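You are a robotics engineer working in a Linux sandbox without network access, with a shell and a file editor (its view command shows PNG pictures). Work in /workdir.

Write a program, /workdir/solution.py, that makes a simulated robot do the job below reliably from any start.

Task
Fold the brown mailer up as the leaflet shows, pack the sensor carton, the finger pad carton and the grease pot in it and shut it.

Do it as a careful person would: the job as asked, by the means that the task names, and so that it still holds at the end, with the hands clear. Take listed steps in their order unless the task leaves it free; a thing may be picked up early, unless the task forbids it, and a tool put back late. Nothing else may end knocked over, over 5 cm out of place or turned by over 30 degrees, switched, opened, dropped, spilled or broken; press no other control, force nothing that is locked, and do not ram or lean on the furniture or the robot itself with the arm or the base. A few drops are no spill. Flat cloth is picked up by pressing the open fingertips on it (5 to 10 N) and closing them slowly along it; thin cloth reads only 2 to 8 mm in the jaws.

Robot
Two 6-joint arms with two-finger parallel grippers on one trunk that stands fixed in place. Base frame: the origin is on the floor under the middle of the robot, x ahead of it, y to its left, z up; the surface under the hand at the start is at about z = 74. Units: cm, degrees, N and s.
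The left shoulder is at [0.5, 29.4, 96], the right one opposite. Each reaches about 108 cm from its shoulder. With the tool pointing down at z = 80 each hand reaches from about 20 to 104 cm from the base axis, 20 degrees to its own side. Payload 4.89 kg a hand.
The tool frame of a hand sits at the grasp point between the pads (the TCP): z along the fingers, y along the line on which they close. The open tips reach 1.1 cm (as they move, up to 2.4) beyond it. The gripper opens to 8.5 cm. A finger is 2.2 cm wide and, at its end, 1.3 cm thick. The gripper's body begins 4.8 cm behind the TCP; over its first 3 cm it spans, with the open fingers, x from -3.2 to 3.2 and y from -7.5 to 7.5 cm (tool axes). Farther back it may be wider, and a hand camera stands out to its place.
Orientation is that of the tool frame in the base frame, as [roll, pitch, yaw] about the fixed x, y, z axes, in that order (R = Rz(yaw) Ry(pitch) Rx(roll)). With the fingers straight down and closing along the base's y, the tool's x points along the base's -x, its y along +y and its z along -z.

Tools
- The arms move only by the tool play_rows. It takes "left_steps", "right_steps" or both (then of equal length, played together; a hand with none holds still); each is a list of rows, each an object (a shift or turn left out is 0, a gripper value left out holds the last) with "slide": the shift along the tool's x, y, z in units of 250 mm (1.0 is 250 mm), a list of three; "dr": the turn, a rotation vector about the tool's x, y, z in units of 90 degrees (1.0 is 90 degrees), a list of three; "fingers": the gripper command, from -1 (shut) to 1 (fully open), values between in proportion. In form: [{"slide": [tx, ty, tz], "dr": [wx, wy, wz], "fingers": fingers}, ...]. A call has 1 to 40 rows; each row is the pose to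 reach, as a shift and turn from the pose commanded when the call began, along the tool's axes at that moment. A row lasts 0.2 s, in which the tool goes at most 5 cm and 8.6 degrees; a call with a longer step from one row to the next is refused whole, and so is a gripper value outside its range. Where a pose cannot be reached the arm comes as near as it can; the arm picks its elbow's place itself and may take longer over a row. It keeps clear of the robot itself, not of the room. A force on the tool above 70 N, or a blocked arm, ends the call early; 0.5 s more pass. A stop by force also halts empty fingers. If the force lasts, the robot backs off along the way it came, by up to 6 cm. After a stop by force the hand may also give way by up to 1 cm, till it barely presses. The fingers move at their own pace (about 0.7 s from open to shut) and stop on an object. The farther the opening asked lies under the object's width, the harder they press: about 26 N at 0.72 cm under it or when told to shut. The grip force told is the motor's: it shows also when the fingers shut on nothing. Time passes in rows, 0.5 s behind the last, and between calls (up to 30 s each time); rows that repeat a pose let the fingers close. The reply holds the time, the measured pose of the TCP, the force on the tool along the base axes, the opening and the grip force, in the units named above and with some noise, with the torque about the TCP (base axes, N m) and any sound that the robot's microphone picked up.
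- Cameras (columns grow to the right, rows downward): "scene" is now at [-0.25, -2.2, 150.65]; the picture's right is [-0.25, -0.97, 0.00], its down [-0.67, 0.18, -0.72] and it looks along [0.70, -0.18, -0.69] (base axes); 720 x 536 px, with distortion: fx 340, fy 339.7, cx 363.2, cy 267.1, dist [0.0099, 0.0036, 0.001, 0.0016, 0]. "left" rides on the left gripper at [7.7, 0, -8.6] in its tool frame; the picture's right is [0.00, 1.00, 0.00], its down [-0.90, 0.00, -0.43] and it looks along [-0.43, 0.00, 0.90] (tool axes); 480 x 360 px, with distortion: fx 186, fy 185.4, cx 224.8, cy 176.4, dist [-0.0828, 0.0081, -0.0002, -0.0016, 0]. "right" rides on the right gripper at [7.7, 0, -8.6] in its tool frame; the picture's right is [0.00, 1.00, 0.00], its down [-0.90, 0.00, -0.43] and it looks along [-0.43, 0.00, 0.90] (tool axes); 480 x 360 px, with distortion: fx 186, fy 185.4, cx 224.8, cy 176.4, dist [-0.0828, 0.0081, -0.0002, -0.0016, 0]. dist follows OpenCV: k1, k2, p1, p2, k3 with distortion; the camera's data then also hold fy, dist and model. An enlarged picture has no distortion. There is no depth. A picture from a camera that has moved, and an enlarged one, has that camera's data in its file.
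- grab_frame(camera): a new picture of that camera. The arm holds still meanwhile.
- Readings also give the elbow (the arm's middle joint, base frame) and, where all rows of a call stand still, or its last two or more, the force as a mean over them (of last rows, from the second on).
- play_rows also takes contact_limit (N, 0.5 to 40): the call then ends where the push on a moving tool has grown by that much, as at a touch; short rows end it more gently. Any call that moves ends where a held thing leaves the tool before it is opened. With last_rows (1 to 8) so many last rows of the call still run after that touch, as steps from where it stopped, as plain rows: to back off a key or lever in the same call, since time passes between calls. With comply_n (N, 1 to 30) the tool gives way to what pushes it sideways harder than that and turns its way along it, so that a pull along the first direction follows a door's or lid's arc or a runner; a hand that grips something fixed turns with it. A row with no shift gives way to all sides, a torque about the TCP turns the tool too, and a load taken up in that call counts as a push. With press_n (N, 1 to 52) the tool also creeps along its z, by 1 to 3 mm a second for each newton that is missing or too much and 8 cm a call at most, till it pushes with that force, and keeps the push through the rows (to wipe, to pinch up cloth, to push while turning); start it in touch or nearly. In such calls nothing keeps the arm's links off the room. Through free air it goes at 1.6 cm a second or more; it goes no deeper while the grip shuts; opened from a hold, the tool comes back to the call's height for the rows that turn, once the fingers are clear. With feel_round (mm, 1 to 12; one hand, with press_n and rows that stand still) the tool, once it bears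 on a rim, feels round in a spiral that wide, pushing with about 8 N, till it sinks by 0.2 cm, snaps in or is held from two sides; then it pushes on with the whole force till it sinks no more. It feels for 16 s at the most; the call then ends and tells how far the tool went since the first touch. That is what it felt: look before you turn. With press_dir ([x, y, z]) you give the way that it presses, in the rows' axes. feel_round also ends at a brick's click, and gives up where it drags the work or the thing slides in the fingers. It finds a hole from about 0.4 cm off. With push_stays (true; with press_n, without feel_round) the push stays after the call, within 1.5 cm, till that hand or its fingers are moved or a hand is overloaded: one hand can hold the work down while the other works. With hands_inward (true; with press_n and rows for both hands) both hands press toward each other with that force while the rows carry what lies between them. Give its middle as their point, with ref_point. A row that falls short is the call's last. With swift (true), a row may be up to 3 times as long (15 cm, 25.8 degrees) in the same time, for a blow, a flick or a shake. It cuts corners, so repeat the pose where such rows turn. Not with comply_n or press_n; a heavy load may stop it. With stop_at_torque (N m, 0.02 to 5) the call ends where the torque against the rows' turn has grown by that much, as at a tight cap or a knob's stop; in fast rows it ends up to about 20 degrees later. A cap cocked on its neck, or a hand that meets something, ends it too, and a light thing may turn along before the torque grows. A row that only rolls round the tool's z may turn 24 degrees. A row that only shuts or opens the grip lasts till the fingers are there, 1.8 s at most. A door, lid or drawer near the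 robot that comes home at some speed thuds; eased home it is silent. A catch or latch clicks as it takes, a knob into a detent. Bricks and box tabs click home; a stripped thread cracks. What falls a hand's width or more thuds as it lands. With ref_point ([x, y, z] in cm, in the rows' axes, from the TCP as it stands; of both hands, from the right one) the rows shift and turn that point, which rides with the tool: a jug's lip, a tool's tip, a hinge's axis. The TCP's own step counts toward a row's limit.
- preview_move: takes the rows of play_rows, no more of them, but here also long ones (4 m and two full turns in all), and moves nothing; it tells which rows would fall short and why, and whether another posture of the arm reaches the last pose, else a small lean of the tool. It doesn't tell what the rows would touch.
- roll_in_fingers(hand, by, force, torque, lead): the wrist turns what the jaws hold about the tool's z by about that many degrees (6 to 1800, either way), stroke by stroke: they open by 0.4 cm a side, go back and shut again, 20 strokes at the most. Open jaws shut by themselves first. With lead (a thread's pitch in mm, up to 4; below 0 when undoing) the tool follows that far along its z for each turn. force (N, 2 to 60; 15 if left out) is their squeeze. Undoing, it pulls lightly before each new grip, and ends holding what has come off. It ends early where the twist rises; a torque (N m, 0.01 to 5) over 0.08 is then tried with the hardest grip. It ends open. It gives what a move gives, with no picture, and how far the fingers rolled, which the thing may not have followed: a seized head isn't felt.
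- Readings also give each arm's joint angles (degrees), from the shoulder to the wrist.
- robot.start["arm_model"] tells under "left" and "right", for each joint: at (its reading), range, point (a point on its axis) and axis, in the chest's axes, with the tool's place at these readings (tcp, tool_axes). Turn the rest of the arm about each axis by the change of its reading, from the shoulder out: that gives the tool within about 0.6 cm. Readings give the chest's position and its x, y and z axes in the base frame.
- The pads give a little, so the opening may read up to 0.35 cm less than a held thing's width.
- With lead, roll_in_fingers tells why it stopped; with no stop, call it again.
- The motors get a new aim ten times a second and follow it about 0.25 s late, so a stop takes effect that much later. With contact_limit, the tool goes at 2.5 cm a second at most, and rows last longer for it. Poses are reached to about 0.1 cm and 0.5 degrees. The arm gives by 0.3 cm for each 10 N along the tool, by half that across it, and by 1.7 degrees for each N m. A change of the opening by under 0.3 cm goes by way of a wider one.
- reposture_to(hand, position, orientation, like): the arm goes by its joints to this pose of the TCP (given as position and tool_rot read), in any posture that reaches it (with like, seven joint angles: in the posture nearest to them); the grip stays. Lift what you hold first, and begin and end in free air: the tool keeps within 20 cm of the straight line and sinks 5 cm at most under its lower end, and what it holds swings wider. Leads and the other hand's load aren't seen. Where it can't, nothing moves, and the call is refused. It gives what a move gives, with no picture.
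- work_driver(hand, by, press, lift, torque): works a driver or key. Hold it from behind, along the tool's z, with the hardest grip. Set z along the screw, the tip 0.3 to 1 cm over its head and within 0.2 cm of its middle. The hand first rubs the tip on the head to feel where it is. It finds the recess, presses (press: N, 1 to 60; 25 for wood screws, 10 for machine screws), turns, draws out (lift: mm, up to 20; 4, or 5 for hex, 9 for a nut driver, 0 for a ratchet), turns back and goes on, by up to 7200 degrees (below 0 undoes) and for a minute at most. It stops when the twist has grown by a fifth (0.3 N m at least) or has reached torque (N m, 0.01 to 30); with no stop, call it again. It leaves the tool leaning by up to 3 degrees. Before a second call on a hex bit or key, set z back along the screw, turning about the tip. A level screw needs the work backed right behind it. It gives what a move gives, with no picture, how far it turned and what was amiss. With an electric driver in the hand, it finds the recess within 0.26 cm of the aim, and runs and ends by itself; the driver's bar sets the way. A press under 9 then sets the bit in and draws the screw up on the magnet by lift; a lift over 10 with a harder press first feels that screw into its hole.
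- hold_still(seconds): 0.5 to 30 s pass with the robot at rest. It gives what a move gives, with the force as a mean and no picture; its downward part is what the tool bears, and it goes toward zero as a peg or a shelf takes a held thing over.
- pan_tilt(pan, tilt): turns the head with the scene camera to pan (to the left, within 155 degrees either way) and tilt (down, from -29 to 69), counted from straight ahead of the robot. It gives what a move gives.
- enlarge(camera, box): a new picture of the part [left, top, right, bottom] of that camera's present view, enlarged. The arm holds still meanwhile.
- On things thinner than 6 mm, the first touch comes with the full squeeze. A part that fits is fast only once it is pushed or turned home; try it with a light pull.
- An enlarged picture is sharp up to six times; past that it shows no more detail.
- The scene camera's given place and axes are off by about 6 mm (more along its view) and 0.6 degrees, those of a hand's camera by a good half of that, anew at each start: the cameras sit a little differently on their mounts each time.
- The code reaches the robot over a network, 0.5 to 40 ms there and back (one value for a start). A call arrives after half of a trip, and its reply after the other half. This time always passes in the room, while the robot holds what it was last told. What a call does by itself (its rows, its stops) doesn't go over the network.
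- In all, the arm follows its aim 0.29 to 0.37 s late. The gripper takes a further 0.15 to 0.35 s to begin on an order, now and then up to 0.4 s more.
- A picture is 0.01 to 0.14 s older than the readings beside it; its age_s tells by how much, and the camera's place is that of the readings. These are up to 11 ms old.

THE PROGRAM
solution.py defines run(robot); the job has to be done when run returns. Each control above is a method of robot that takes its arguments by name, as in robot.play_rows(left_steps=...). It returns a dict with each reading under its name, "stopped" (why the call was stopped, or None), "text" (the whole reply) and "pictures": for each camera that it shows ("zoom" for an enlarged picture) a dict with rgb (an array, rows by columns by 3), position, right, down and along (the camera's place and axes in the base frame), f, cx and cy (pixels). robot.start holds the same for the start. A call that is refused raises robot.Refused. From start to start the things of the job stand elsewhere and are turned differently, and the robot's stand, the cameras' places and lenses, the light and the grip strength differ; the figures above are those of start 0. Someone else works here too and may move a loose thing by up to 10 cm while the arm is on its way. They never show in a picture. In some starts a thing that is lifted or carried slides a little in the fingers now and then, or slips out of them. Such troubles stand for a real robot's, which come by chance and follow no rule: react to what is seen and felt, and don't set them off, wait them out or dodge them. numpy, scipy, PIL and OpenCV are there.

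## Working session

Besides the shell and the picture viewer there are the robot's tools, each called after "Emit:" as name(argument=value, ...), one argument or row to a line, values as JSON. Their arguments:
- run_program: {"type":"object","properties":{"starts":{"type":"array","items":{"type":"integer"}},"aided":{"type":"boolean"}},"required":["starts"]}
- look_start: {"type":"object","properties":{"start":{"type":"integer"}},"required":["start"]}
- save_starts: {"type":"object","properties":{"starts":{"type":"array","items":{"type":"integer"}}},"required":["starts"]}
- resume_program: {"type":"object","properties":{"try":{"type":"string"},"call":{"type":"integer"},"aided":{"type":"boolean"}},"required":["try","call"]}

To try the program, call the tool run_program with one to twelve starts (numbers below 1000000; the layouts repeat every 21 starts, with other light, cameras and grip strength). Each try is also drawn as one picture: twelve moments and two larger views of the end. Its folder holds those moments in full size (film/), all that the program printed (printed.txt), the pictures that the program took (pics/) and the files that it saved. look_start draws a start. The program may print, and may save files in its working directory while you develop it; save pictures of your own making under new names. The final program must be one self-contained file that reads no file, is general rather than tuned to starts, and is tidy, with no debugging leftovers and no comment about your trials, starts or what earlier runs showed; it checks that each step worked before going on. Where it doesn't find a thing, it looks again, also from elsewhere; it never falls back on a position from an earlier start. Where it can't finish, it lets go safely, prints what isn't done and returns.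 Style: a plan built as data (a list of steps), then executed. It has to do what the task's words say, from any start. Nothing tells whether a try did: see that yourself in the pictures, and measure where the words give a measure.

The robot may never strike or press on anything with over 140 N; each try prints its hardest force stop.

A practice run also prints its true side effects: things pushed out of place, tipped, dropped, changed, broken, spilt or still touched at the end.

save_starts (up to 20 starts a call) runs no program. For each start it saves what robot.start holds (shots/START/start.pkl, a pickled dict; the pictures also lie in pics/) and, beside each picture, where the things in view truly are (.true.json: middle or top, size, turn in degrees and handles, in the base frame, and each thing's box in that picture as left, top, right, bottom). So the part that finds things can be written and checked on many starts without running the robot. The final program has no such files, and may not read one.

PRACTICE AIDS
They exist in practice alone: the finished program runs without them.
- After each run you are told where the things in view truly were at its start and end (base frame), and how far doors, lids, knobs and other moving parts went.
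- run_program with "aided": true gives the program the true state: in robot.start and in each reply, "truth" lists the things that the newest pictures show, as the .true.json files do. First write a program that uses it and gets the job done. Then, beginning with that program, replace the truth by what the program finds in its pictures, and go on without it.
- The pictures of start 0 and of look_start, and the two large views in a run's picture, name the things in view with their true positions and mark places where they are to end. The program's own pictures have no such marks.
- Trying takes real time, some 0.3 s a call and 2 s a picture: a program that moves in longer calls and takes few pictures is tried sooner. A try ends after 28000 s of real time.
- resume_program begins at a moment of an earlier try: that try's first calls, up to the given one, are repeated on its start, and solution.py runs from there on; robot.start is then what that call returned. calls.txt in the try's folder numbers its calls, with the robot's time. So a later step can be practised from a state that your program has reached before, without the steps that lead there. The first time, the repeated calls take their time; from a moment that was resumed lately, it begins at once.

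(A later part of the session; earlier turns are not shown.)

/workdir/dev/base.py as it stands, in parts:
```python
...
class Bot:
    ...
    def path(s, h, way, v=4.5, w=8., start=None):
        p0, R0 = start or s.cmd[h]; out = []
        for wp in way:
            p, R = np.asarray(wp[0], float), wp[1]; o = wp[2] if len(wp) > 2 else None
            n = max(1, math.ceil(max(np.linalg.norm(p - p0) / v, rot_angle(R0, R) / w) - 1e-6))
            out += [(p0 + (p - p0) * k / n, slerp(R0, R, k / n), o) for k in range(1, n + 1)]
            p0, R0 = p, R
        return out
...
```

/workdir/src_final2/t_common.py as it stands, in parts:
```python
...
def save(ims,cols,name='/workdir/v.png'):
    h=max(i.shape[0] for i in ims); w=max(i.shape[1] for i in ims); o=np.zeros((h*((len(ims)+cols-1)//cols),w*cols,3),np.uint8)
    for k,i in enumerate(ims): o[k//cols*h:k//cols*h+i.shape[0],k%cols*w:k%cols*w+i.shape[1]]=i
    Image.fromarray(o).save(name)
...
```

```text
truly, at the end (base frame, cm): brown mailer middle [51.3, 23.7, 74.1], turned -75.0 degrees; sensor carton middle [53.0, 18.5, 75.3], turned -75.0 degrees; grease pot middle [51.5, 24.0, 75.4], turned -19.0 degrees; brown mailer left wall top middle [48.9, 32.3, 79.3], turned to 89.4 degrees (shut 90.0, open 0.0); brown mailer left outer wall middle [48.9, 32.5, 76.7], turned to 89.5 degrees (shut 90.0, open 0.0); brown mailer left lid wing middle [49.0, 31.7, 77.2], turned to 88.8 degrees (shut 90.0, open 0.0); brown mailer left inner wall middle [49.0, 32.0, 76.8], turned to 89.8 degrees (shut 90.0, open 0.0); brown mailer left front ear middle [46.1, 31.5, 76.6], turned to 89.4 degrees (shut 90.0, open 0.0); brown mailer lid middle [51.3, 23.7, 79.1], turned to 90.7 degrees (shut 90.0, open 0.0); brown mailer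 back wall middle [56.1, 25.1, 76.7], turned to 91.5 degrees (shut 90.0, open 0.0); brown mailer tuck flap middle [46.5, 22.4, 76.6], turned to 88.8 degrees (shut 90.0, open 0.0); brown mailer front wall middle [46.3, 22.3, 76.7], turned to 89.0 degrees (shut 90.0, open 0.0); brown mailer right wall top middle [53.7, 15.2, 79.3], turned to 94.8 degrees (shut 90.0, open 0.0); brown mailer right lid wing middle [53.4, 15.7, 77.2], turned to 88.8 degrees (shut 90.0, open 0.0); brown mailer right inner wall middle [53.6, 15.4, 76.7], turned to 84.4 degrees (shut 90.0, open 0.0)
truly, parts that move: brown mailer right outer wall turns from 90 (shut) to 0 (open) degrees: -0 at the start, -0.3 to 90.5 on the way, 89.5 at the end; brown mailer right wall top turns from 90 (shut) to 0 (open) degrees: -0 at the start, -0 to 109.8 on the way, 94.8 at the end; brown mailer right front ear turns from 90 (shut) to 0 (open) degrees: -0 at the start, -69.4 to 163.7 on the way, 89.4 at the end; brown mailer right inner wall turns from 90 (shut) to 0 (open) degrees: -0 at the start, -49.4 to 106.7 on the way, 84.4 at the end; brown mailer right back ear turns from 90 (shut) to 0 (open) degrees: 0 at the start, -67.7 to 150.2 on the way, 89.5 at the end; brown mailer front wall turns from 90 (shut) to 0 (open) degrees: 0 at the start, 0 to 160.4 on the way, 89 at the end; brown mailer back wall turns from 90 (shut) to 0 (open) degrees: -0 at the start, -0 to 159.9 on the way, 91.5 at the end; brown mailer right lid wing turns from 90 (shut) to 0 (open) degrees: 0 at the start, 0 to 147.2 on the way, 88.8 at the end
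Trying to raise the front wall: stopped in row 5 (left hand): the force on the tool passed its limit at 70 N (the readings are from after the stop); the commanded pose is now the measured one.
The mailer is folded, packed and shut.

start 507: the program ran to its end; ended at 1195 s after 480 calls; force stops 0; side effects: none; picture: runs/066_start507/film.png
truly, at the start (base frame, cm): brown mailer middle [81.5, -19.0, 74.1], turned 43.0 degrees; sensor carton middle [86.6, 11.0, 75.1], turned 0.0 degrees; brown mailer inside top [81.2, -18.7, 74.2], turned 43.0 degrees; finger pad carton middle [91.8, 2.5, 75.0], turned -129.0 degrees; grease pot middle [47.0, -21.2, 75.2], turned 103.0 degrees; brown mailer left inner wall middle [68.9, -30.8, 74.1], turned to -0.0 degrees (shut 90.0, open 0.0); brown mailer left wall top middle [70.9, -28.9, 74.1], turned to -0.0 degrees (shut 90.0, open 0.0); brown mailer left front ear middle [78.6, -32.0, 74.1], turned to -0.0 degrees (shut 90.0, open 0.0); brown mailer left outer wall middle [72.9, -27.0, 74.1], turned to -0.0 degrees (shut 90.0, open 0.0); brown mailer left back ear middle [68.2, -21.0, 74.1], turned to 0.0 degrees (shut 90.0, open 0.0); brown mailer tuck flap middle [66.0, -2.5, 74.1], turned to -0.0 degrees (shut 90.0, open 0.0); mailer leaflet middle [99.8, -36.2, 87.3], turned -136.0 degrees; masking tape middle [78.0, -66.3, 75.2], turned -135.0 degrees; brown mailer front wall middle [86.7, -24.6, 74.1], turned to 0.0 degrees (shut 90.0, open 0.0); brown mailer left lid wing middle [63.5, -14.7, 74.1], turned to 0.0 degrees (shut 90.0, open 0.0); brown mailer back wall middle [76.2, -13.4, 74.1], turned to -0.0 degrees (shut 90.0, open 0.0)
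truly, at the end (base frame, cm): brown mailer middle [60.5, -19.4, 74.1], turned -104.0 degrees; brown mailer right wall top middle [58.3, -28.0, 79.3], turned to 88.9 degrees (shut 90.0, open 0.0); brown mailer right outer wall middle [58.3, -28.2, 76.7], turned to 89.5 degrees (shut 90.0, open 0.0); brown mailer right lid wing middle [58.4, -27.4, 77.2], turned to 89.7 degrees (shut 90.0, open 0.0); brown mailer right inner wall middle [58.4, -27.7, 76.8], turned to 90.3 degrees (shut 90.0, open 0.0); shallow arm cover middle [70.0, 62.9, 76.3], turned -135.0 degrees; brown mailer lid middle [60.4, -19.4, 79.1], turned to 90.6 degrees (shut 90.0, open 0.0); brown mailer front wall middle [55.4, -18.1, 76.7], turned to 88.2 degrees (shut 90.0, open 0.0); brown mailer tuck flap middle [55.7, -18.2, 76.6], turned to 88.9 degrees (shut 90.0, open 0.0); brown mailer back wall middle [65.3, -20.6, 76.7], turned to 91.5 degrees (shut 90.0, open 0.0)
truly, parts that move: brown mailer left inner wall turns from 90 (shut) to 0 (open) degrees: -0 at the start, -54.3 to 99.5 on the way, 88.1 at the end; brown mailer left wall top turns from 90 (shut) to 0 (open) degrees: -0 at the start, -0.1 to 108.8 on the way, 91.1 at the end; brown mailer left front ear turns from 90 (shut) to 0 (open) degrees: -0 at the start, -55.8 to 157.7 on the way, 89.4 at the end; brown mailer left outer wall turns from 90 (shut) to 0 (open) degrees: -0 at the start, -0.3 to 90.3 on the way, 89.5 at the end; brown mailer left back ear turns from 90 (shut) to 0 (open) degrees: 0 at the start, -73.9 to 152.4 on the way, 89.5 at the end; brown mailer tuck flap turns from 90 (shut) to 0 (open) degrees: -0 at the start, -2.7 to 139.4 on the way, 88.9 at the end; brown mailer front wall turns from 90 (shut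) to 0 (open) degrees: 0 at the start, 0 to 156.5 on the way, 88.2 at the end; brown mailer left lid wing turns from 90 (shut) to 0 (open) degrees: 0 at the start, 0 to 146 on the way, 88.8 at the end
The mailer is folded, packed and shut.

start 508: the program ran to its end; ended at 1169 s after 478 calls; force stops 0; side effects: none; picture: runs/066_start508/film.png
truly, at the start (base frame, cm): brown mailer middle [80.6, -10.5, 74.1], turned 150.0 degrees; sensor carton middle [88.0, 6.5, 75.1], turned 83.0 degrees; brown mailer inside top [80.4, -10.8, 74.2], turned 150.0 degrees; finger pad carton middle [105.9, 11.0, 75.0], turned -135.0 degrees; grease pot middle [69.5, -39.4, 75.2], turned 157.0 degrees; brown mailer tuck flap middle [69.5, -30.1, 74.1], turned to -0.0 degrees (shut 90.0, open 0.0); brown mailer right lid wing middle [64.1, -18.9, 74.1], turned to 0.0 degrees (shut 90.0, open 0.0); brown mailer lid middle [73.1, -23.8, 74.1], turned to -0.0 degrees (shut 90.0, open 0.0); brown mailer right back ear middle [67.3, -11.6, 74.1], turned to 0.0 degrees (shut 90.0, open 0.0); brown mailer back wall middle [76.8, -17.2, 74.1], turned to -0.0 degrees (shut 90.0, open 0.0); brown mailer left lid wing middle [81.8, -28.9, 74.1], turned to 0.0 degrees (shut 90.0, open 0.0); brown mailer right inner wall middle [65.6, -1.9, 74.1], turned to -0.0 degrees (shut 90.0, open 0.0); brown mailer right wall top middle [68.0, -3.3, 74.1], turned to -0.0 degrees (shut 90.0, open 0.0); brown mailer right outer wall middle [70.4, -4.7, 74.1], turned to -0.0 degrees (shut 90.0, open 0.0); brown mailer right front ear middle [74.7, 1.5, 74.1], turned to -0.0 degrees (shut 90.0, open 0.0); brown mailer left back ear middle [86.5, -22.5, 74.1], turned to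 0.0 degrees (shut 90.0, open 0.0)
truly, at the end (base frame, cm): brown mailer middle [63.3, -19.2, 74.1], turned -104.0 degrees; brown mailer right wall top middle [61.1, -27.8, 79.3], turned to 93.0 degrees (shut 90.0, open 0.0); brown mailer right outer wall middle [61.1, -28.1, 76.7], turned to 89.5 degrees (shut 90.0, open 0.0); brown mailer right lid wing middle [61.2, -27.2, 77.2], turned to 88.8 degrees (shut 90.0, open 0.0); brown mailer right inner wall middle [61.2, -27.6, 76.7], turned to 86.1 degrees (shut 90.0, open 0.0); brown mailer lid middle [63.3, -19.2, 79.1], turned to 90.6 degrees (shut 90.0, open 0.0); brown mailer front wall middle [58.3, -18.0, 76.7], turned to 89.0 degrees (shut 90.0, open 0.0); brown mailer tuck flap middle [58.5, -18.0, 76.6], turned to 89.0 degrees (shut 90.0, open 0.0)
truly, parts that move: brown mailer tuck flap turns from 90 (shut) to 0 (open) degrees: -0 at the start, -2.4 to 139.5 on the way, 89 at the end; brown mailer right lid wing turns from 90 (shut) to 0 (open) degrees: 0 at the start, 0 to 149.9 on the way, 88.8 at the end; brown mailer lid turns from 90 (shut) to 0 (open) degrees: -0 at the start, -73 to 90.9 on the way, 90.6 at the end; brown mailer right back ear turns from 90 (shut) to 0 (open) degrees: 0 at the start, -42.5 to 152.6 on the way, 89.5 at the end; brown mailer back wall turns from 90 (shut) to 0 (open) degrees: -0 at the start, -0 to 162.4 on the way, 91.5 at the end; brown mailer left lid wing turns from 90 (shut) to 0 (open) degrees: 0 at the start, 0 to 144.3 on the way, 88.8 at the end; brown mailer right inner wall turns from 90 (shut) to 0 (open) degrees: -0 at the start, -84.7 to 88.5 on the way, 86.1 at the end; brown mailer right wall top turns from 90 (shut) to 0 (open) degrees: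 -0 at the start, -0 to 142.7 on the way, 93 at the end
The mailer is folded, packed and shut.

start 509: the program ran to its end; ended at 1150 s after 466 calls; force stops 0; side effects: none; picture: runs/066_start509/film.png
truly, at the start (base frame, cm): brown mailer middle [71.0, -1.5, 74.1], turned -126.0 degrees; sensor carton middle [86.0, 23.7, 75.1], turned -8.0 degrees; brown mailer inside top [71.3, -1.7, 74.2], turned -126.0 degrees; finger pad carton middle [95.9, 13.9, 75.0], turned 74.0 degrees; grease pot middle [49.4, -12.4, 75.2], turned -27.0 degrees; brown mailer right inner wall middle [60.7, -15.4, 74.1], turned to -0.0 degrees (shut 90.0, open 0.0); brown mailer right back ear middle [70.4, -14.8, 74.1], turned to 0.0 degrees (shut 90.0, open 0.0); brown mailer right wall top middle [62.3, -13.1, 74.1], turned to -0.0 degrees (shut 90.0, open 0.0); brown mailer right lid wing middle [77.3, -18.8, 74.1], turned to 0.0 degrees (shut 90.0, open 0.0); brown mailer left front ear middle [71.5, 11.9, 74.1], turned to -0.0 degrees (shut 90.0, open 0.0); brown mailer right outer wall middle [64.0, -10.9, 74.1], turned to -0.0 degrees (shut 90.0, open 0.0); brown mailer left inner wall middle [81.2, 12.4, 74.1], turned to -0.0 degrees (shut 90.0, open 0.0); brown mailer left wall top middle [79.6, 10.2, 74.1], turned to -0.0 degrees (shut 90.0, open 0.0); brown mailer right front ear middle [58.3, -5.9, 74.1], turned to -0.0 degrees (shut 90.0, open 0.0); brown mailer left outer wall middle [77.9, 8.0, 74.1], turned to -0.0 degrees (shut 90.0, open 0.0); mailer leaflet middle [96.7, -28.0, 87.3], turned -137.0 degrees
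truly, at the end (base frame, cm): brown mailer middle [62.1, -9.9, 74.1], turned -99.0 degrees; shallow arm cover middle [66.5, 66.5, 76.3], turned -135.0 degrees; masking tape middle [74.5, -62.7, 75.2], turned -135.0 degrees; brown mailer right wall top middle [60.7, -18.6, 79.3], turned to 90.5 degrees (shut 90.0, open 0.0); brown mailer right outer wall middle [60.7, -18.9, 76.7], turned to 89.5 degrees (shut 90.0, open 0.0); brown mailer right lid wing middle [60.7, -18.0, 77.2], turned to 89.2 degrees (shut 90.0, open 0.0); brown mailer right inner wall middle [60.8, -18.4, 76.8], turned to 88.7 degrees (shut 90.0, open 0.0)
truly, parts that move: brown mailer right inner wall turns from 90 (shut) to 0 (open) degrees: -0 at the start, -34.9 to 105.9 on the way, 88.7 at the end; brown mailer right back ear turns from 90 (shut) to 0 (open) degrees: 0 at the start, -40.8 to 153.4 on the way, 89.5 at the end; brown mailer right wall top turns from 90 (shut) to 0 (open) degrees: -0 at the start, -0 to 105 on the way, 90.5 at the end; brown mailer right lid wing turns from 90 (shut) to 0 (open) degrees: 0 at the start, 0 to 150.7 on the way, 89.2 at the end; brown mailer left front ear turns from 90 (shut) to 0 (open) degrees: -0 at the start, -60.7 to 156.3 on the way, 89.4 at the end; brown mailer right outer wall turns from 90 (shut) to 0 (open) degrees: -0 at the start, -0.3 to 90.4 on the way, 89.5 at the end; brown mailer left inner wall turns from 90 (shut) to 0 (open) degrees: -0 at the start, -24.1 to 106.2 on the way, 91.2 at the end; brown mailer left wall top turns from 90 (shut) to 0 (open) degrees: -0 at the start, -0 to 96.9 on the way, 88 at the end
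The mailer is folded, packed and shut.

start 510: the program ran to its end; ended at 1137 s after 471 calls; force stops 0; side effects: none; picture: runs/066_start510/film.png
truly, at the start (base frame, cm): brown mailer middle [72.5, -5.3, 74.1], turned 172.0 degrees; sensor carton middle [95.1, 15.4, 75.1], turned 89.0 degrees; brown mailer inside top [72.4, -5.7, 74.2], turned 172.0 degrees; finger pad carton middle [99.5, -0.2, 75.0], turned 82.0 degrees; grease pot middle [52.8, -28.8, 75.2], turned 169.0 degrees; brown mailer right front ear middle [62.6, 3.7, 74.1], turned to -0.0 degrees (shut 90.0, open 0.0); brown mailer right lid wing middle [60.3, -19.2, 74.1], turned to 0.0 degrees (shut 90.0, open 0.0); brown mailer tuck flap middle [69.4, -27.7, 74.1], turned to -0.0 degrees (shut 90.0, open 0.0); brown mailer front wall middle [73.5, 2.3, 74.1], turned to 0.0 degrees (shut 90.0, open 0.0); brown mailer lid middle [70.4, -20.5, 74.1], turned to -0.0 degrees (shut 90.0, open 0.0); brown mailer right back ear middle [60.5, -11.3, 74.1], turned to 0.0 degrees (shut 90.0, open 0.0); brown mailer right outer wall middle [60.9, -3.7, 74.1], turned to -0.0 degrees (shut 90.0, open 0.0); brown mailer right wall top middle [58.1, -3.3, 74.1], turned to -0.0 degrees (shut 90.0, open 0.0); brown mailer right inner wall middle [55.4, -2.9, 74.1], turned to -0.0 degrees (shut 90.0, open 0.0); brown mailer back wall middle [71.4, -13.0, 74.1], turned to -0.0 degrees (shut 90.0, open 0.0); brown mailer left front ear middle [84.5, 0.6, 74.1], turned to -0.0 degrees (shut 90.0, open 0.0)
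truly, at the end (base frame, cm): brown mailer middle [62.6, -15.6, 74.1], turned -104.0 degrees; brown mailer right wall top middle [60.5, -24.3, 79.3], turned to 89.7 degrees (shut 90.0, open 0.0); shallow arm cover middle [70.0, 62.9, 76.3], turned -135.0 degrees; brown mailer right front ear middle [57.5, -23.5, 76.7], turned to 89.4 degrees (shut 90.0, open 0.0); brown mailer right outer wall middle [60.4, -24.5, 76.7], turned to 89.5 degrees (shut 90.0, open 0.0); brown mailer right lid wing middle [60.5, -23.7, 77.2], turned to 88.8 degrees (shut 90.0, open 0.0); brown mailer right inner wall middle [60.5, -24.0, 76.8], turned to 89.5 degrees (shut 90.0, open 0.0); masking tape middle [78.0, -66.2, 75.2], turned -135.0 degrees
truly, parts that move: brown mailer right front ear turns from 90 (shut) to 0 (open) degrees: -0 at the start, -63.3 to 160.4 on the way, 89.4 at the end; brown mailer right lid wing turns from 90 (shut) to 0 (open) degrees: 0 at the start, 0 to 149 on the way, 88.8 at the end; brown mailer tuck flap turns from 90 (shut) to 0 (open) degrees: -0 at the start, -3 to 138.5 on the way, 88.8 at the end; brown mailer front wall turns from 90 (shut) to 0 (open) degrees: 0 at the start, 0 to 158.6 on the way, 86.5 at the end; brown mailer lid turns from 90 (shut) to 0 (open) degrees: -0 at the start, -72.2 to 90.9 on the way, 90.7 at the end; brown mailer right back ear turns from 90 (shut) to 0 (open) degrees: 0 at the start, -40.7 to 146.4 on the way, 89.5 at the end; brown mailer right outer wall turns from 90 (shut) to 0 (open) degrees: -0 at the start, -0.3 to 89.6 on the way, 89.5 at the end; brown mailer right wall top turns from 90 (shut) to 0 (open) degrees: -0 at the start, -0 to 99.2 on the way, 89.7 at the end
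The sensor carton has slipped from the fingers.
The mailer is folded, packed and shut.

start 511: the program ran to its end; ended at 1183 s after 481 calls; force stops 0; side effects: none; picture: runs/066_start511/film.png
truly, at the start (base frame, cm): brown mailer middle [67.8, -19.6, 74.1], turned 39.0 degrees; sensor carton middle [88.9, 19.5, 75.1], turned 142.0 degrees; brown mailer inside top [67.6, -19.3, 74.2], turned 39.0 degrees; finger pad carton middle [101.7, 0.3, 75.0], turned -11.0 degrees; grease pot middle [49.0, -34.5, 75.2], turned -168.0 degrees; brown mailer left inner wall middle [54.5, -30.6, 74.1], turned to -0.0 degrees (shut 90.0, open 0.0); brown mailer left wall top middle [56.6, -28.8, 74.1], turned to -0.0 degrees (shut 90.0, open 0.0); brown mailer left outer wall middle [58.8, -27.0, 74.1], turned to -0.0 degrees (shut 90.0, open 0.0); brown mailer left back ear middle [54.5, -20.8, 74.1], turned to 0.0 degrees (shut 90.0, open 0.0); brown mailer left front ear middle [64.1, -32.4, 74.1], turned to -0.0 degrees (shut 90.0, open 0.0); brown mailer left lid wing middle [50.2, -14.1, 74.1], turned to 0.0 degrees (shut 90.0, open 0.0); brown mailer back wall middle [63.0, -13.6, 74.1], turned to -0.0 degrees (shut 90.0, open 0.0); brown mailer front wall middle [72.7, -25.5, 74.1], turned to 0.0 degrees (shut 90.0, open 0.0); brown mailer lid middle [58.2, -7.8, 74.1], turned to -0.0 degrees (shut 90.0, open 0.0); brown mailer right lid wing middle [65.9, -1.2, 74.1], turned to 0.0 degrees (shut 90.0, open 0.0); brown mailer tuck flap middle [53.6, -2.1, 74.1], turned to -0.0 degrees (shut 90.0, open 0.0)
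truly, at the end (base frame, cm): brown mailer middle [61.9, -19.4, 74.1], turned -101.0 degrees; brown mailer right wall top middle [60.2, -28.2, 79.3], turned to 88.7 degrees (shut 90.0, open 0.0); brown mailer right outer wall middle [60.2, -28.4, 76.7], turned to 89.5 degrees (shut 90.0, open 0.0); brown mailer right lid wing middle [60.2, -27.5, 77.2], turned to 89.4 degrees (shut 90.0, open 0.0); brown mailer right inner wall middle [60.3, -27.9, 76.8], turned to 90.5 degrees (shut 90.0, open 0.0); shallow arm cover middle [70.0, 62.9, 76.3], turned -135.0 degrees; brown mailer lid middle [61.8, -19.4, 79.1], turned to 90.7 degrees (shut 90.0, open 0.0); brown mailer front wall middle [56.8, -18.5, 76.7], turned to 89.0 degrees (shut 90.0, open 0.0); brown mailer tuck flap middle [57.0, -18.5, 76.6], turned to 88.9 degrees (shut 90.0, open 0.0)
truly, parts that move: brown mailer left inner wall turns from 90 (shut) to 0 (open) degrees: -0 at the start, -39.5 to 105.9 on the way, 83.6 at the end; brown mailer left wall top turns from 90 (shut) to 0 (open) degrees: -0 at the start, -0 to 104.9 on the way, 95.6 at the end; brown mailer left outer wall turns from 90 (shut) to 0 (open) degrees: -0 at the start, -0.3 to 90.1 on the way, 89.5 at the end; brown mailer left back ear turns from 90 (shut) to 0 (open) degrees: 0 at the start, -75.2 to 154.7 on the way, 89.5 at the end; brown mailer left front ear turns from 90 (shut) to 0 (open) degrees: -0 at the start, -55.6 to 160.8 on the way, 89.4 at the end; brown mailer left lid wing turns from 90 (shut) to 0 (open) degrees: 0 at the start, 0 to 147.3 on the way, 88.8 at the end; brown mailer back wall turns from 90 (shut) to 0 (open) degrees: -0 at the start, -0 to 162.2 on the way, 91.5 at the end; brown mailer front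 wall turns from 90 (shut) to 0 (open) degrees: 0 at the start, 0 to 156.5 on the way, 89 at the end
The mailer is folded, packed and shut.
```

```bash
cd /workdir && ls runs/066_start509 runs/066_start509/film && python3 -c "
from PIL import Image
import glob
for f in sorted(glob.glob('runs/066_start509/film/*')): print(f, Image.open(f).size)
print(Image.open('runs/066_start509/film.png').size)"; ls runs/066_start509/pics | wc -l;  ls runs/066_start509/pics | tail -30
```

```text
runs/066_start509:
calls.txt
film
film.png
pics
printed.txt
solution.py

runs/066_start509/film:
00_0s.png
01_51s.png
02_87s.png
03_132s.png
04_187s.png
05_262s.png
06_380s.png
07_530s.png
08_737s.png
09_863s.png
10_1013s.png
11_1150s.png
runs/066_start509/film/00_0s.png (640, 400)
runs/066_start509/film/01_51s.png (640, 400)
runs/066_start509/film/02_87s.png (640, 400)
runs/066_start509/film/03_132s.png (640, 400)
runs/066_start509/film/04_187s.png (640, 400)
runs/066_start509/film/05_262s.png (640, 400)
runs/066_start509/film/06_380s.png (640, 400)
runs/066_start509/film/07_530s.png (640, 400)
runs/066_start509/film/08_737s.png (640, 400)
runs/066_start509/film/09_863s.png (640, 400)
runs/066_start509/film/10_1013s.png (640, 400)
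runs/066_start509/film/11_1150s.png (640, 400)
(1280, 1000)
140
398_left.json
398_left.png
406_zoom.json
406_zoom.png
411_zoom.json
411_zoom.png
415_right.json
415_right.png
423_zoom.json
423_zoom.png
426_zoom.json
426_zoom.png
431_left.json
431_left.png
462_left.json
462_left.png
474_zoom.json
474_zoom.png
478_left.json
478_left.png
500_zoom.json
500_zoom.png
502_left.json
502_left.png
507_left.json
507_left.png
515_zoom.json
515_zoom.png
517_left.json
517_left.png
```

View /workdir/runs/066_start509/film.png

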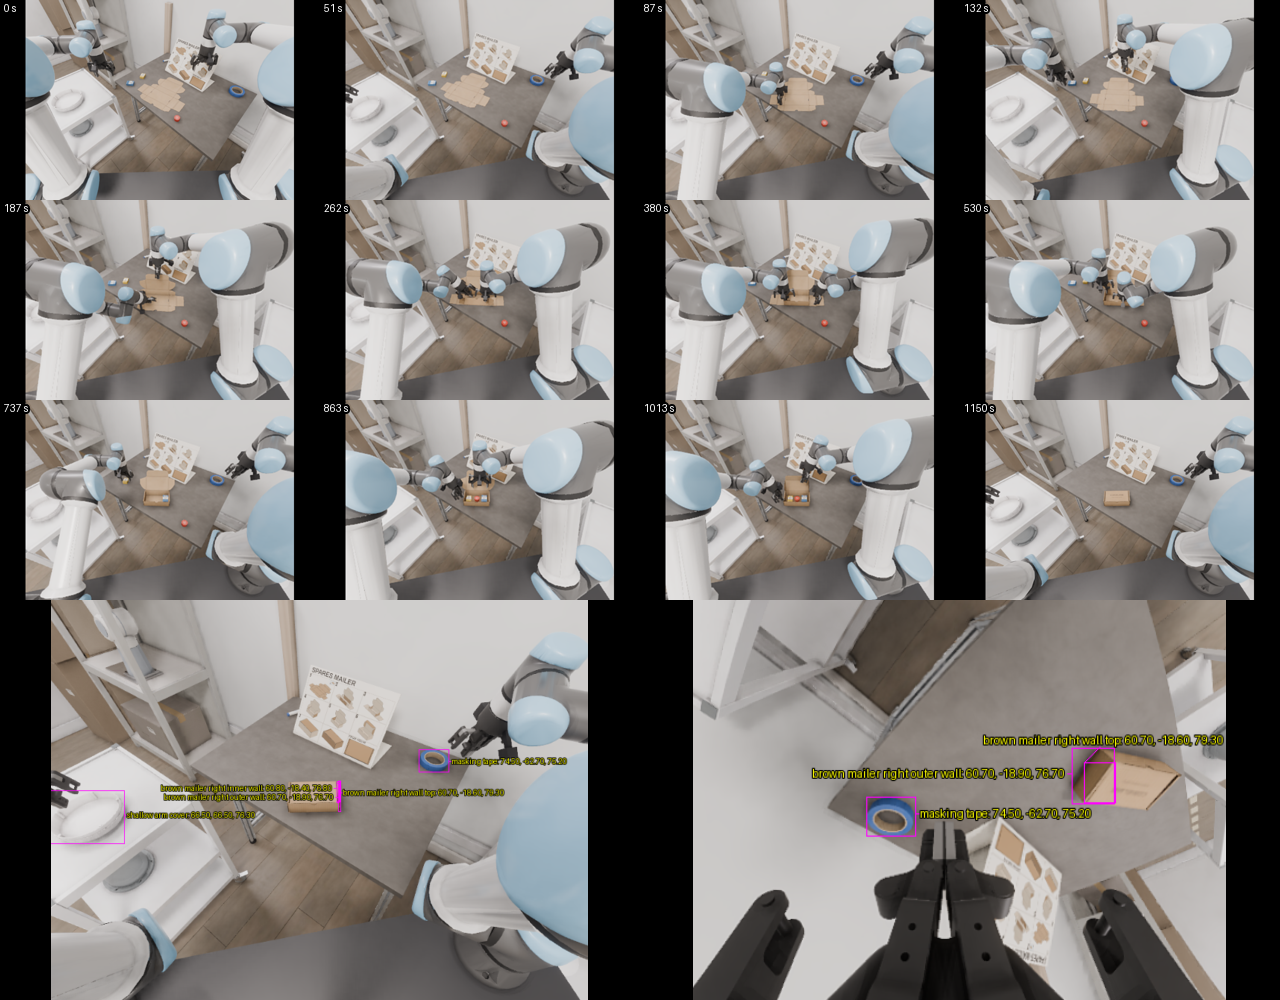

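```bash
cd /workdir && cat > dev/endmont.py <<'EOF'
import sys, glob, os
from PIL import Image, ImageDraw
run=sys.argv[1]
dirs=sorted(glob.glob(f'runs/{run}_start*'))
W,H=300,225
cols=[]
M=Image.new('RGB',(W*6,H*((len(dirs)+1)//2)))
for i,d in enumerate(dirs):
    z=sorted(glob.glob(d+'/pics/*_zoom.png'))
    pick=[z[-4],z[-3],z[-1]]
    for j,f in enumerate(pick):
        im=Image.open(f).convert('RGB'); im.thumbnail((W,H))
        x,y=((i%2)*3+j)*W,(i//2)*H
        M.paste(im,(x,y))
        ImageDraw.Draw(M).text((x+3,y+3),d.split('start')[1]+' '+os.path.basename(f)[:3],fill=(255,255,0))
M.save(f'dev/end_{run}.png')
EOF
python3 dev/endmont.py 066
```

```text
(no output)
```

View /workdir/dev/end_066.png

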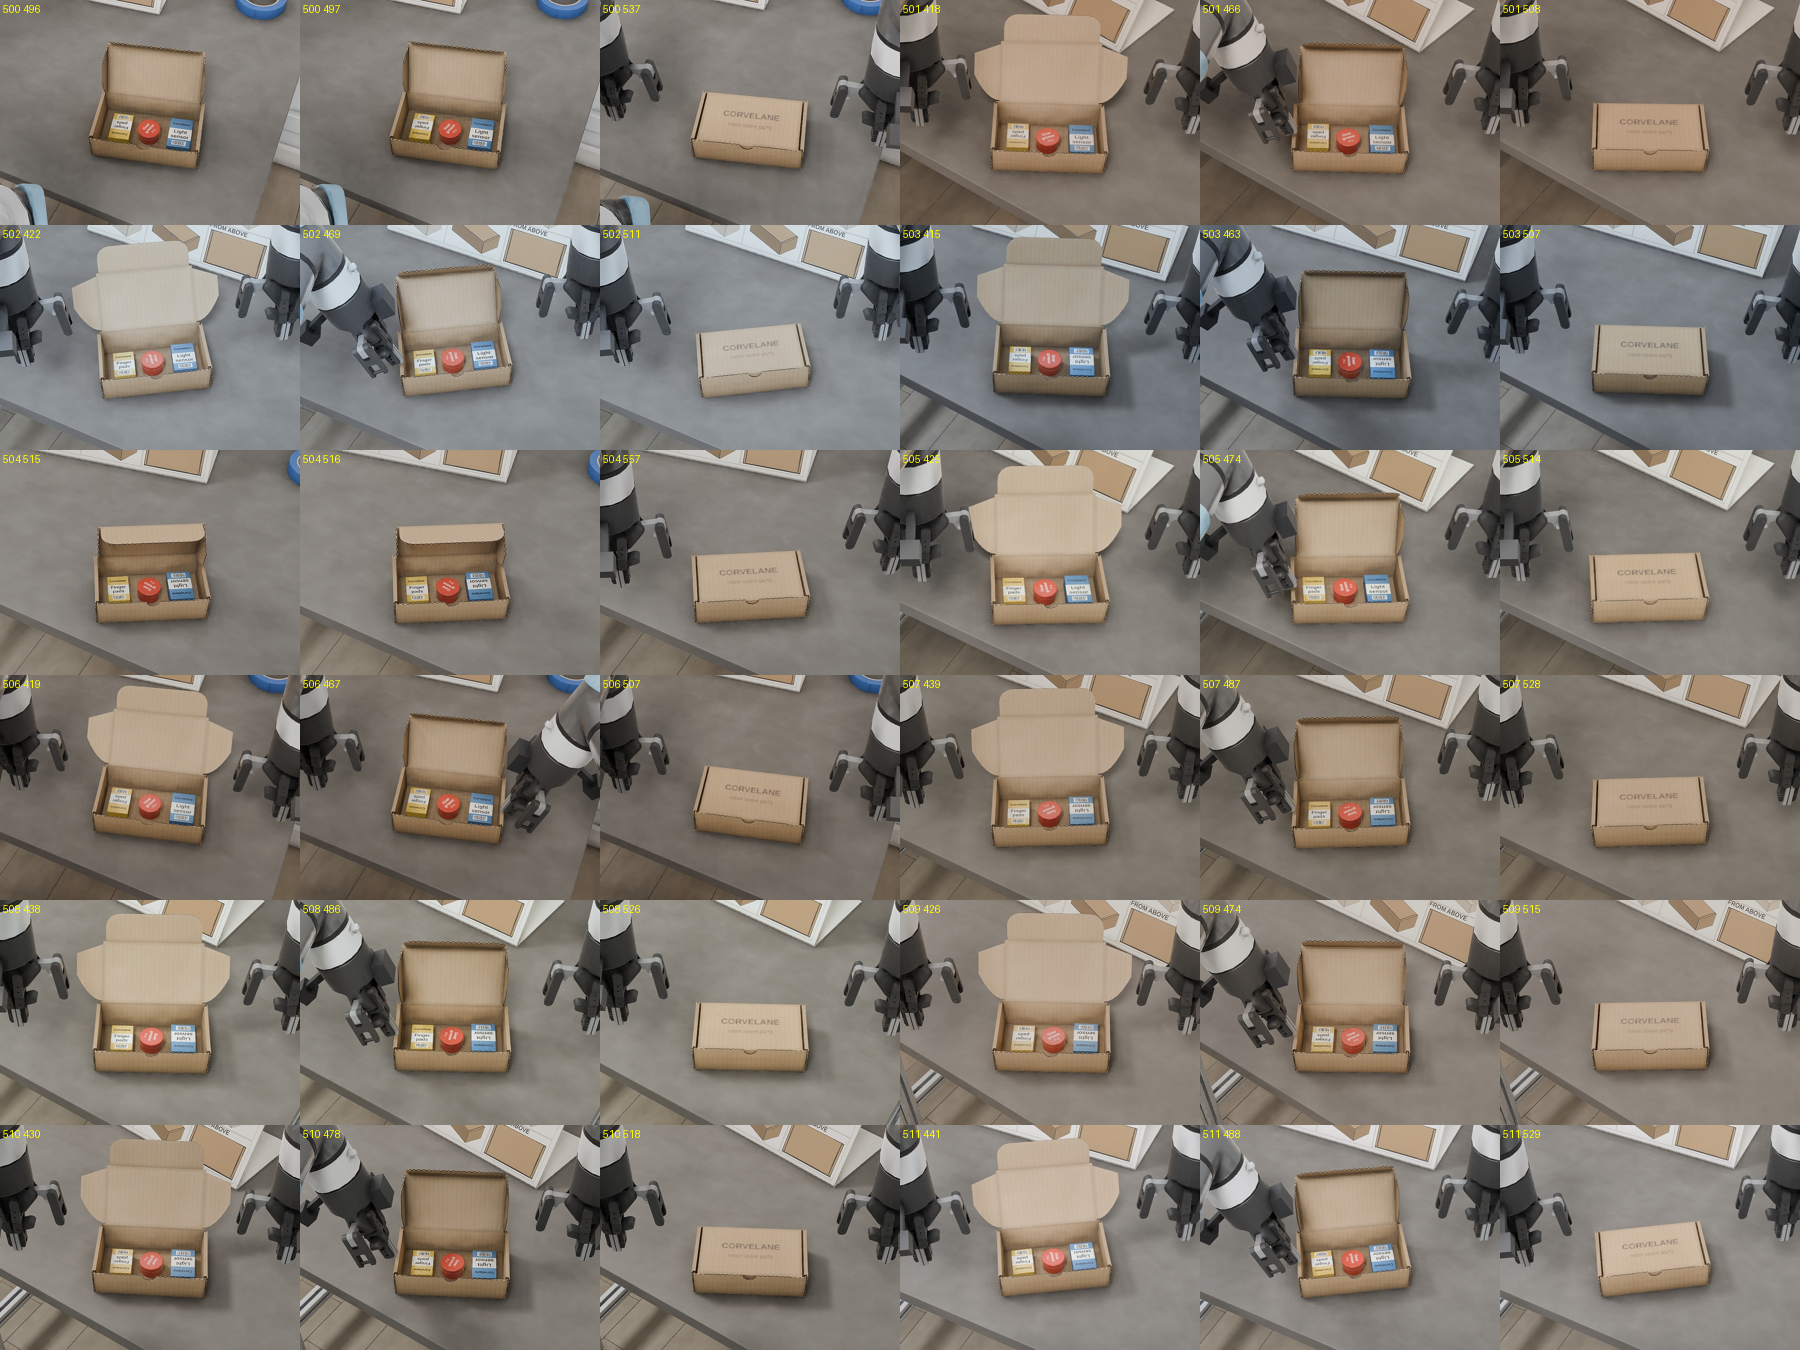

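Emit:
run_program(
  starts=[512,513,514,515,516,517,518,519,520,521,522,523],
  aided=false,
)

```text
start 512: the program ran to its end; ended at 1230 s after 495 calls; force stops 0; side effects: none; picture: runs/067_start512/film.png
truly, at the start (base frame, cm): brown mailer middle [72.0, -1.6, 74.1], turned -114.0 degrees; sensor carton middle [91.4, -0.9, 75.3], turned 163.0 degrees; brown mailer inside top [72.4, -1.7, 74.2], turned -114.0 degrees; finger pad carton middle [97.3, 21.5, 75.0], turned -97.0 degrees; grease pot middle [44.4, -16.5, 75.2], turned -29.0 degrees; brown mailer right inner wall middle [64.9, -17.3, 74.1], turned to -0.0 degrees (shut 90.0, open 0.0); brown mailer left front ear middle [69.7, 11.6, 74.1], turned to -0.0 degrees (shut 90.0, open 0.0); brown mailer right wall top middle [66.0, -14.8, 74.1], turned to -0.0 degrees (shut 90.0, open 0.0); brown mailer right front ear middle [60.6, -8.5, 74.1], turned to -0.0 degrees (shut 90.0, open 0.0); brown mailer front wall middle [65.0, 1.6, 74.1], turned to -0.0 degrees (shut 90.0, open 0.0); brown mailer right outer wall middle [67.2, -12.2, 74.1], turned to -0.0 degrees (shut 90.0, open 0.0); brown mailer left outer wall middle [76.9, 9.1, 74.1], turned to 0.0 degrees (shut 90.0, open 0.0); brown mailer left wall top middle [78.0, 11.7, 74.1], turned to -0.0 degrees (shut 90.0, open 0.0); brown mailer left inner wall middle [79.2, 14.2, 74.1], turned to -0.0 degrees (shut 90.0, open 0.0); brown mailer right back ear middle [74.3, -14.7, 74.1], turned to 0.0 degrees (shut 90.0, open 0.0)
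truly, at the end (base frame, cm): brown mailer middle [59.4, -12.8, 74.1], turned -104.0 degrees; shallow arm cover middle [66.5, 66.5, 76.3], turned -135.0 degrees; brown mailer right wall top middle [57.3, -21.4, 79.3], turned to 89.2 degrees (shut 90.0, open 0.0); brown mailer right outer wall middle [57.2, -21.7, 76.7], turned to 89.5 degrees (shut 90.0, open 0.0); brown mailer right lid wing middle [57.3, -20.8, 77.2], turned to 88.8 degrees (shut 90.0, open 0.0); brown mailer right inner wall middle [57.4, -21.2, 76.8], turned to 90.0 degrees (shut 90.0, open 0.0); masking tape middle [74.5, -62.7, 75.2], turned -135.0 degrees
truly, parts that move: brown mailer right inner wall turns from 90 (shut) to 0 (open) degrees: -0 at the start, -40.1 to 103.8 on the way, 90 at the end; brown mailer left front ear turns from 90 (shut) to 0 (open) degrees: -0 at the start, -58.7 to 154.5 on the way, 89.4 at the end; brown mailer right wall top turns from 90 (shut) to 0 (open) degrees: -0 at the start, -0 to 109.4 on the way, 89.2 at the end; brown mailer right front ear turns from 90 (shut) to 0 (open) degrees: -0 at the start, -58.7 to 153.3 on the way, 89.4 at the end; brown mailer front wall turns from 90 (shut) to 0 (open) degrees: -0 at the start, -0 to 157.3 on the way, 89 at the end; brown mailer right outer wall turns from 90 (shut) to 0 (open) degrees: -0 at the start, -0.2 to 89.8 on the way, 89.5 at the end; brown mailer left outer wall turns from 90 (shut) to 0 (open) degrees: 0 at the start, -0.3 to 90.8 on the way, 89.5 at the end; brown mailer left wall top turns from 90 (shut) to 0 (open) degrees: -0 at the start, -0 to 116.6 on the way, 88.7 at the end
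Trying to shut the lid: the lid has caught on something.
The mailer is folded, packed and shut.

start 513: the program ran to its end; ended at 1160 s after 487 calls; force stops 1, the hardest at 70 N; side effects: none; picture: runs/067_start513/film.png
truly, at the start (base frame, cm): brown mailer middle [73.3, -17.4, 74.1], turned 21.0 degrees; sensor carton middle [86.5, 16.3, 75.1], turned 131.0 degrees; brown mailer inside top [73.2, -17.0, 74.2], turned 21.0 degrees; finger pad carton middle [94.0, 11.0, 75.0], turned -41.0 degrees; grease pot middle [58.9, -35.7, 75.2], turned 52.0 degrees; brown mailer tuck flap middle [65.1, 3.6, 74.1], turned to -0.0 degrees (shut 90.0, open 0.0); brown mailer left front ear middle [65.8, -28.4, 74.1], turned to -0.0 degrees (shut 90.0, open 0.0); brown mailer left lid wing middle [58.2, -6.7, 74.1], turned to 0.0 degrees (shut 90.0, open 0.0); brown mailer lid middle [67.7, -3.2, 74.1], turned to -0.0 degrees (shut 90.0, open 0.0); brown mailer front wall middle [76.1, -24.5, 74.1], turned to 0.0 degrees (shut 90.0, open 0.0); brown mailer left wall top middle [59.8, -22.7, 74.1], turned to -0.0 degrees (shut 90.0, open 0.0); brown mailer left outer wall middle [62.4, -21.6, 74.1], turned to -0.0 degrees (shut 90.0, open 0.0); brown mailer left inner wall middle [57.2, -23.7, 74.1], turned to -0.0 degrees (shut 90.0, open 0.0); brown mailer right lid wing middle [77.2, 0.7, 74.1], turned to 0.0 degrees (shut 90.0, open 0.0); mailer leaflet middle [101.1, -34.8, 87.3], turned -138.0 degrees; brown mailer left back ear middle [60.3, -14.4, 74.1], turned to 0.0 degrees (shut 90.0, open 0.0)
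truly, at the end (base frame, cm): brown mailer middle [62.1, -17.8, 74.1], turned -100.0 degrees; brown mailer right wall top middle [60.5, -26.5, 79.3], turned to 92.5 degrees (shut 90.0, open 0.0); brown mailer right outer wall middle [60.5, -26.7, 76.7], turned to 89.5 degrees (shut 90.0, open 0.0); brown mailer right lid wing middle [60.5, -25.9, 77.2], turned to 89.2 degrees (shut 90.0, open 0.0); shallow arm cover middle [70.0, 62.9, 76.3], turned -135.0 degrees; brown mailer right inner wall middle [60.6, -26.2, 76.8], turned to 86.7 degrees (shut 90.0, open 0.0); brown mailer lid middle [62.1, -17.8, 79.1], turned to 90.7 degrees (shut 90.0, open 0.0); brown mailer front wall middle [57.0, -16.8, 76.7], turned to 88.9 degrees (shut 90.0, open 0.0); brown mailer tuck flap middle [57.2, -16.9, 76.6], turned to 88.8 degrees (shut 90.0, open 0.0)
truly, parts that move: brown mailer tuck flap turns from 90 (shut) to 0 (open) degrees: -0 at the start, -2.2 to 138.4 on the way, 88.8 at the end; brown mailer left front ear turns from 90 (shut) to 0 (open) degrees: -0 at the start, -56.1 to 154.9 on the way, 89.4 at the end; brown mailer left lid wing turns from 90 (shut) to 0 (open) degrees: 0 at the start, 0 to 148.6 on the way, 88.8 at the end; brown mailer lid turns from 90 (shut) to 0 (open) degrees: -0 at the start, -72.9 to 90.9 on the way, 90.7 at the end; brown mailer front wall turns from 90 (shut) to 0 (open) degrees: 0 at the start, 0 to 156.6 on the way, 88.9 at the end; brown mailer left wall top turns from 90 (shut) to 0 (open) degrees: -0 at the start, -0 to 121.6 on the way, 91.2 at the end; brown mailer left outer wall turns from 90 (shut) to 0 (open) degrees: -0 at the start, -0.3 to 90 on the way, 89.5 at the end; brown mailer left inner wall turns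 from 90 (shut) to 0 (open) degrees: -0 at the start, -55.6 to 90.6 on the way, 88 at the end
Trying to lock the right side wall: stopped in row 3 (left hand): the force on the tool passed its limit at 70 N (the readings are from after the stop); the commanded pose is now the measured one.
The mailer is folded, packed and shut.

start 514: the program ran to its end; ended at 1109 s after 460 calls; force stops 0; side effects: none; picture: runs/067_start514/film.png
truly, at the start (base frame, cm): brown mailer middle [66.2, -15.5, 74.1], turned -122.0 degrees; sensor carton middle [94.8, -1.0, 75.1], turned -81.0 degrees; brown mailer inside top [66.5, -15.7, 74.2], turned -122.0 degrees; finger pad carton middle [87.6, 19.1, 75.0], turned 163.0 degrees; grease pot middle [69.8, -39.6, 75.2], turned -21.0 degrees; brown mailer right inner wall middle [57.0, -30.2, 74.1], turned to -0.0 degrees (shut 90.0, open 0.0); brown mailer right wall top middle [58.5, -27.8, 74.1], turned to -0.0 degrees (shut 90.0, open 0.0); brown mailer right back ear middle [66.7, -28.9, 74.1], turned to 0.0 degrees (shut 90.0, open 0.0); brown mailer right outer wall middle [60.0, -25.4, 74.1], turned to -0.0 degrees (shut 90.0, open 0.0); brown mailer left front ear middle [65.6, -2.2, 74.1], turned to -0.0 degrees (shut 90.0, open 0.0); brown mailer right lid wing middle [73.9, -32.3, 74.1], turned to 0.0 degrees (shut 90.0, open 0.0); brown mailer right front ear middle [53.9, -20.9, 74.1], turned to -0.0 degrees (shut 90.0, open 0.0); brown mailer back wall middle [72.7, -19.6, 74.1], turned to -0.0 degrees (shut 90.0, open 0.0); brown mailer front wall middle [59.7, -11.4, 74.1], turned to 0.0 degrees (shut 90.0, open 0.0); brown mailer left inner wall middle [75.3, -0.8, 74.1],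 turned to -0.0 degrees (shut 90.0, open 0.0); brown mailer left wall top middle [73.9, -3.2, 74.1], turned to -0.0 degrees (shut 90.0, open 0.0)
truly, at the end (base frame, cm): brown mailer middle [57.3, -24.1, 74.1], turned -101.0 degrees; brown mailer right wall top middle [55.5, -32.8, 79.3], turned to 88.9 degrees (shut 90.0, open 0.0); brown mailer right outer wall middle [55.5, -33.0, 76.7], turned to 89.5 degrees (shut 90.0, open 0.0); brown mailer right lid wing middle [55.6, -32.2, 77.2], turned to 90.2 degrees (shut 90.0, open 0.0); brown mailer right inner wall middle [55.6, -32.5, 76.8], turned to 90.3 degrees (shut 90.0, open 0.0); shallow arm cover middle [66.5, 59.4, 76.3], turned -135.0 degrees; brown mailer lid middle [57.3, -24.1, 79.1], turned to 90.7 degrees (shut 90.0, open 0.0); brown mailer front wall middle [52.2, -23.1, 76.7], turned to 89.0 degrees (shut 90.0, open 0.0); brown mailer tuck flap middle [52.4, -23.1, 76.6], turned to 88.8 degrees (shut 90.0, open 0.0); brown mailer back wall middle [62.2, -25.1, 76.7], turned to 91.5 degrees (shut 90.0, open 0.0); masking tape middle [74.5, -69.8, 75.2], turned -135.0 degrees; brown mailer left wall top middle [59.0, -15.4, 79.3], turned to 89.4 degrees (shut 90.0, open 0.0)
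truly, parts that move: brown mailer right inner wall turns from 90 (shut) to 0 (open) degrees: -0 at the start, -27.6 to 101 on the way, 90.3 at the end; brown mailer right wall top turns from 90 (shut) to 0 (open) degrees: -0 at the start, -0 to 97.2 on the way, 88.9 at the end; brown mailer right back ear turns from 90 (shut) to 0 (open) degrees: 0 at the start, -40 to 155.7 on the way, 89.5 at the end; brown mailer right outer wall turns from 90 (shut) to 0 (open) degrees: -0 at the start, -0.2 to 89.7 on the way, 89.5 at the end; brown mailer left front ear turns from 90 (shut) to 0 (open) degrees: -0 at the start, -64.2 to 159.2 on the way, 89.4 at the end; brown mailer right lid wing turns from 90 (shut) to 0 (open) degrees: 0 at the start, 0 to 152.2 on the way, 90.2 at the end; brown mailer right front ear turns from 90 (shut) to 0 (open) degrees: -0 at the start, -64.2 to 153 on the way, 89.4 at the end; brown mailer back wall turns from 90 (shut) to 0 (open) degrees: -0 at the start, -0 to 161 on the way, 91.5 at the end
The mailer is folded, packed and shut.

start 515: the program ran to its end; ended at 1045 s after 417 calls; force stops 0; side effects: spares box lid is still touched; spares box right side is still touched; spares box right roll is still touched; picture: runs/067_start515/film.png
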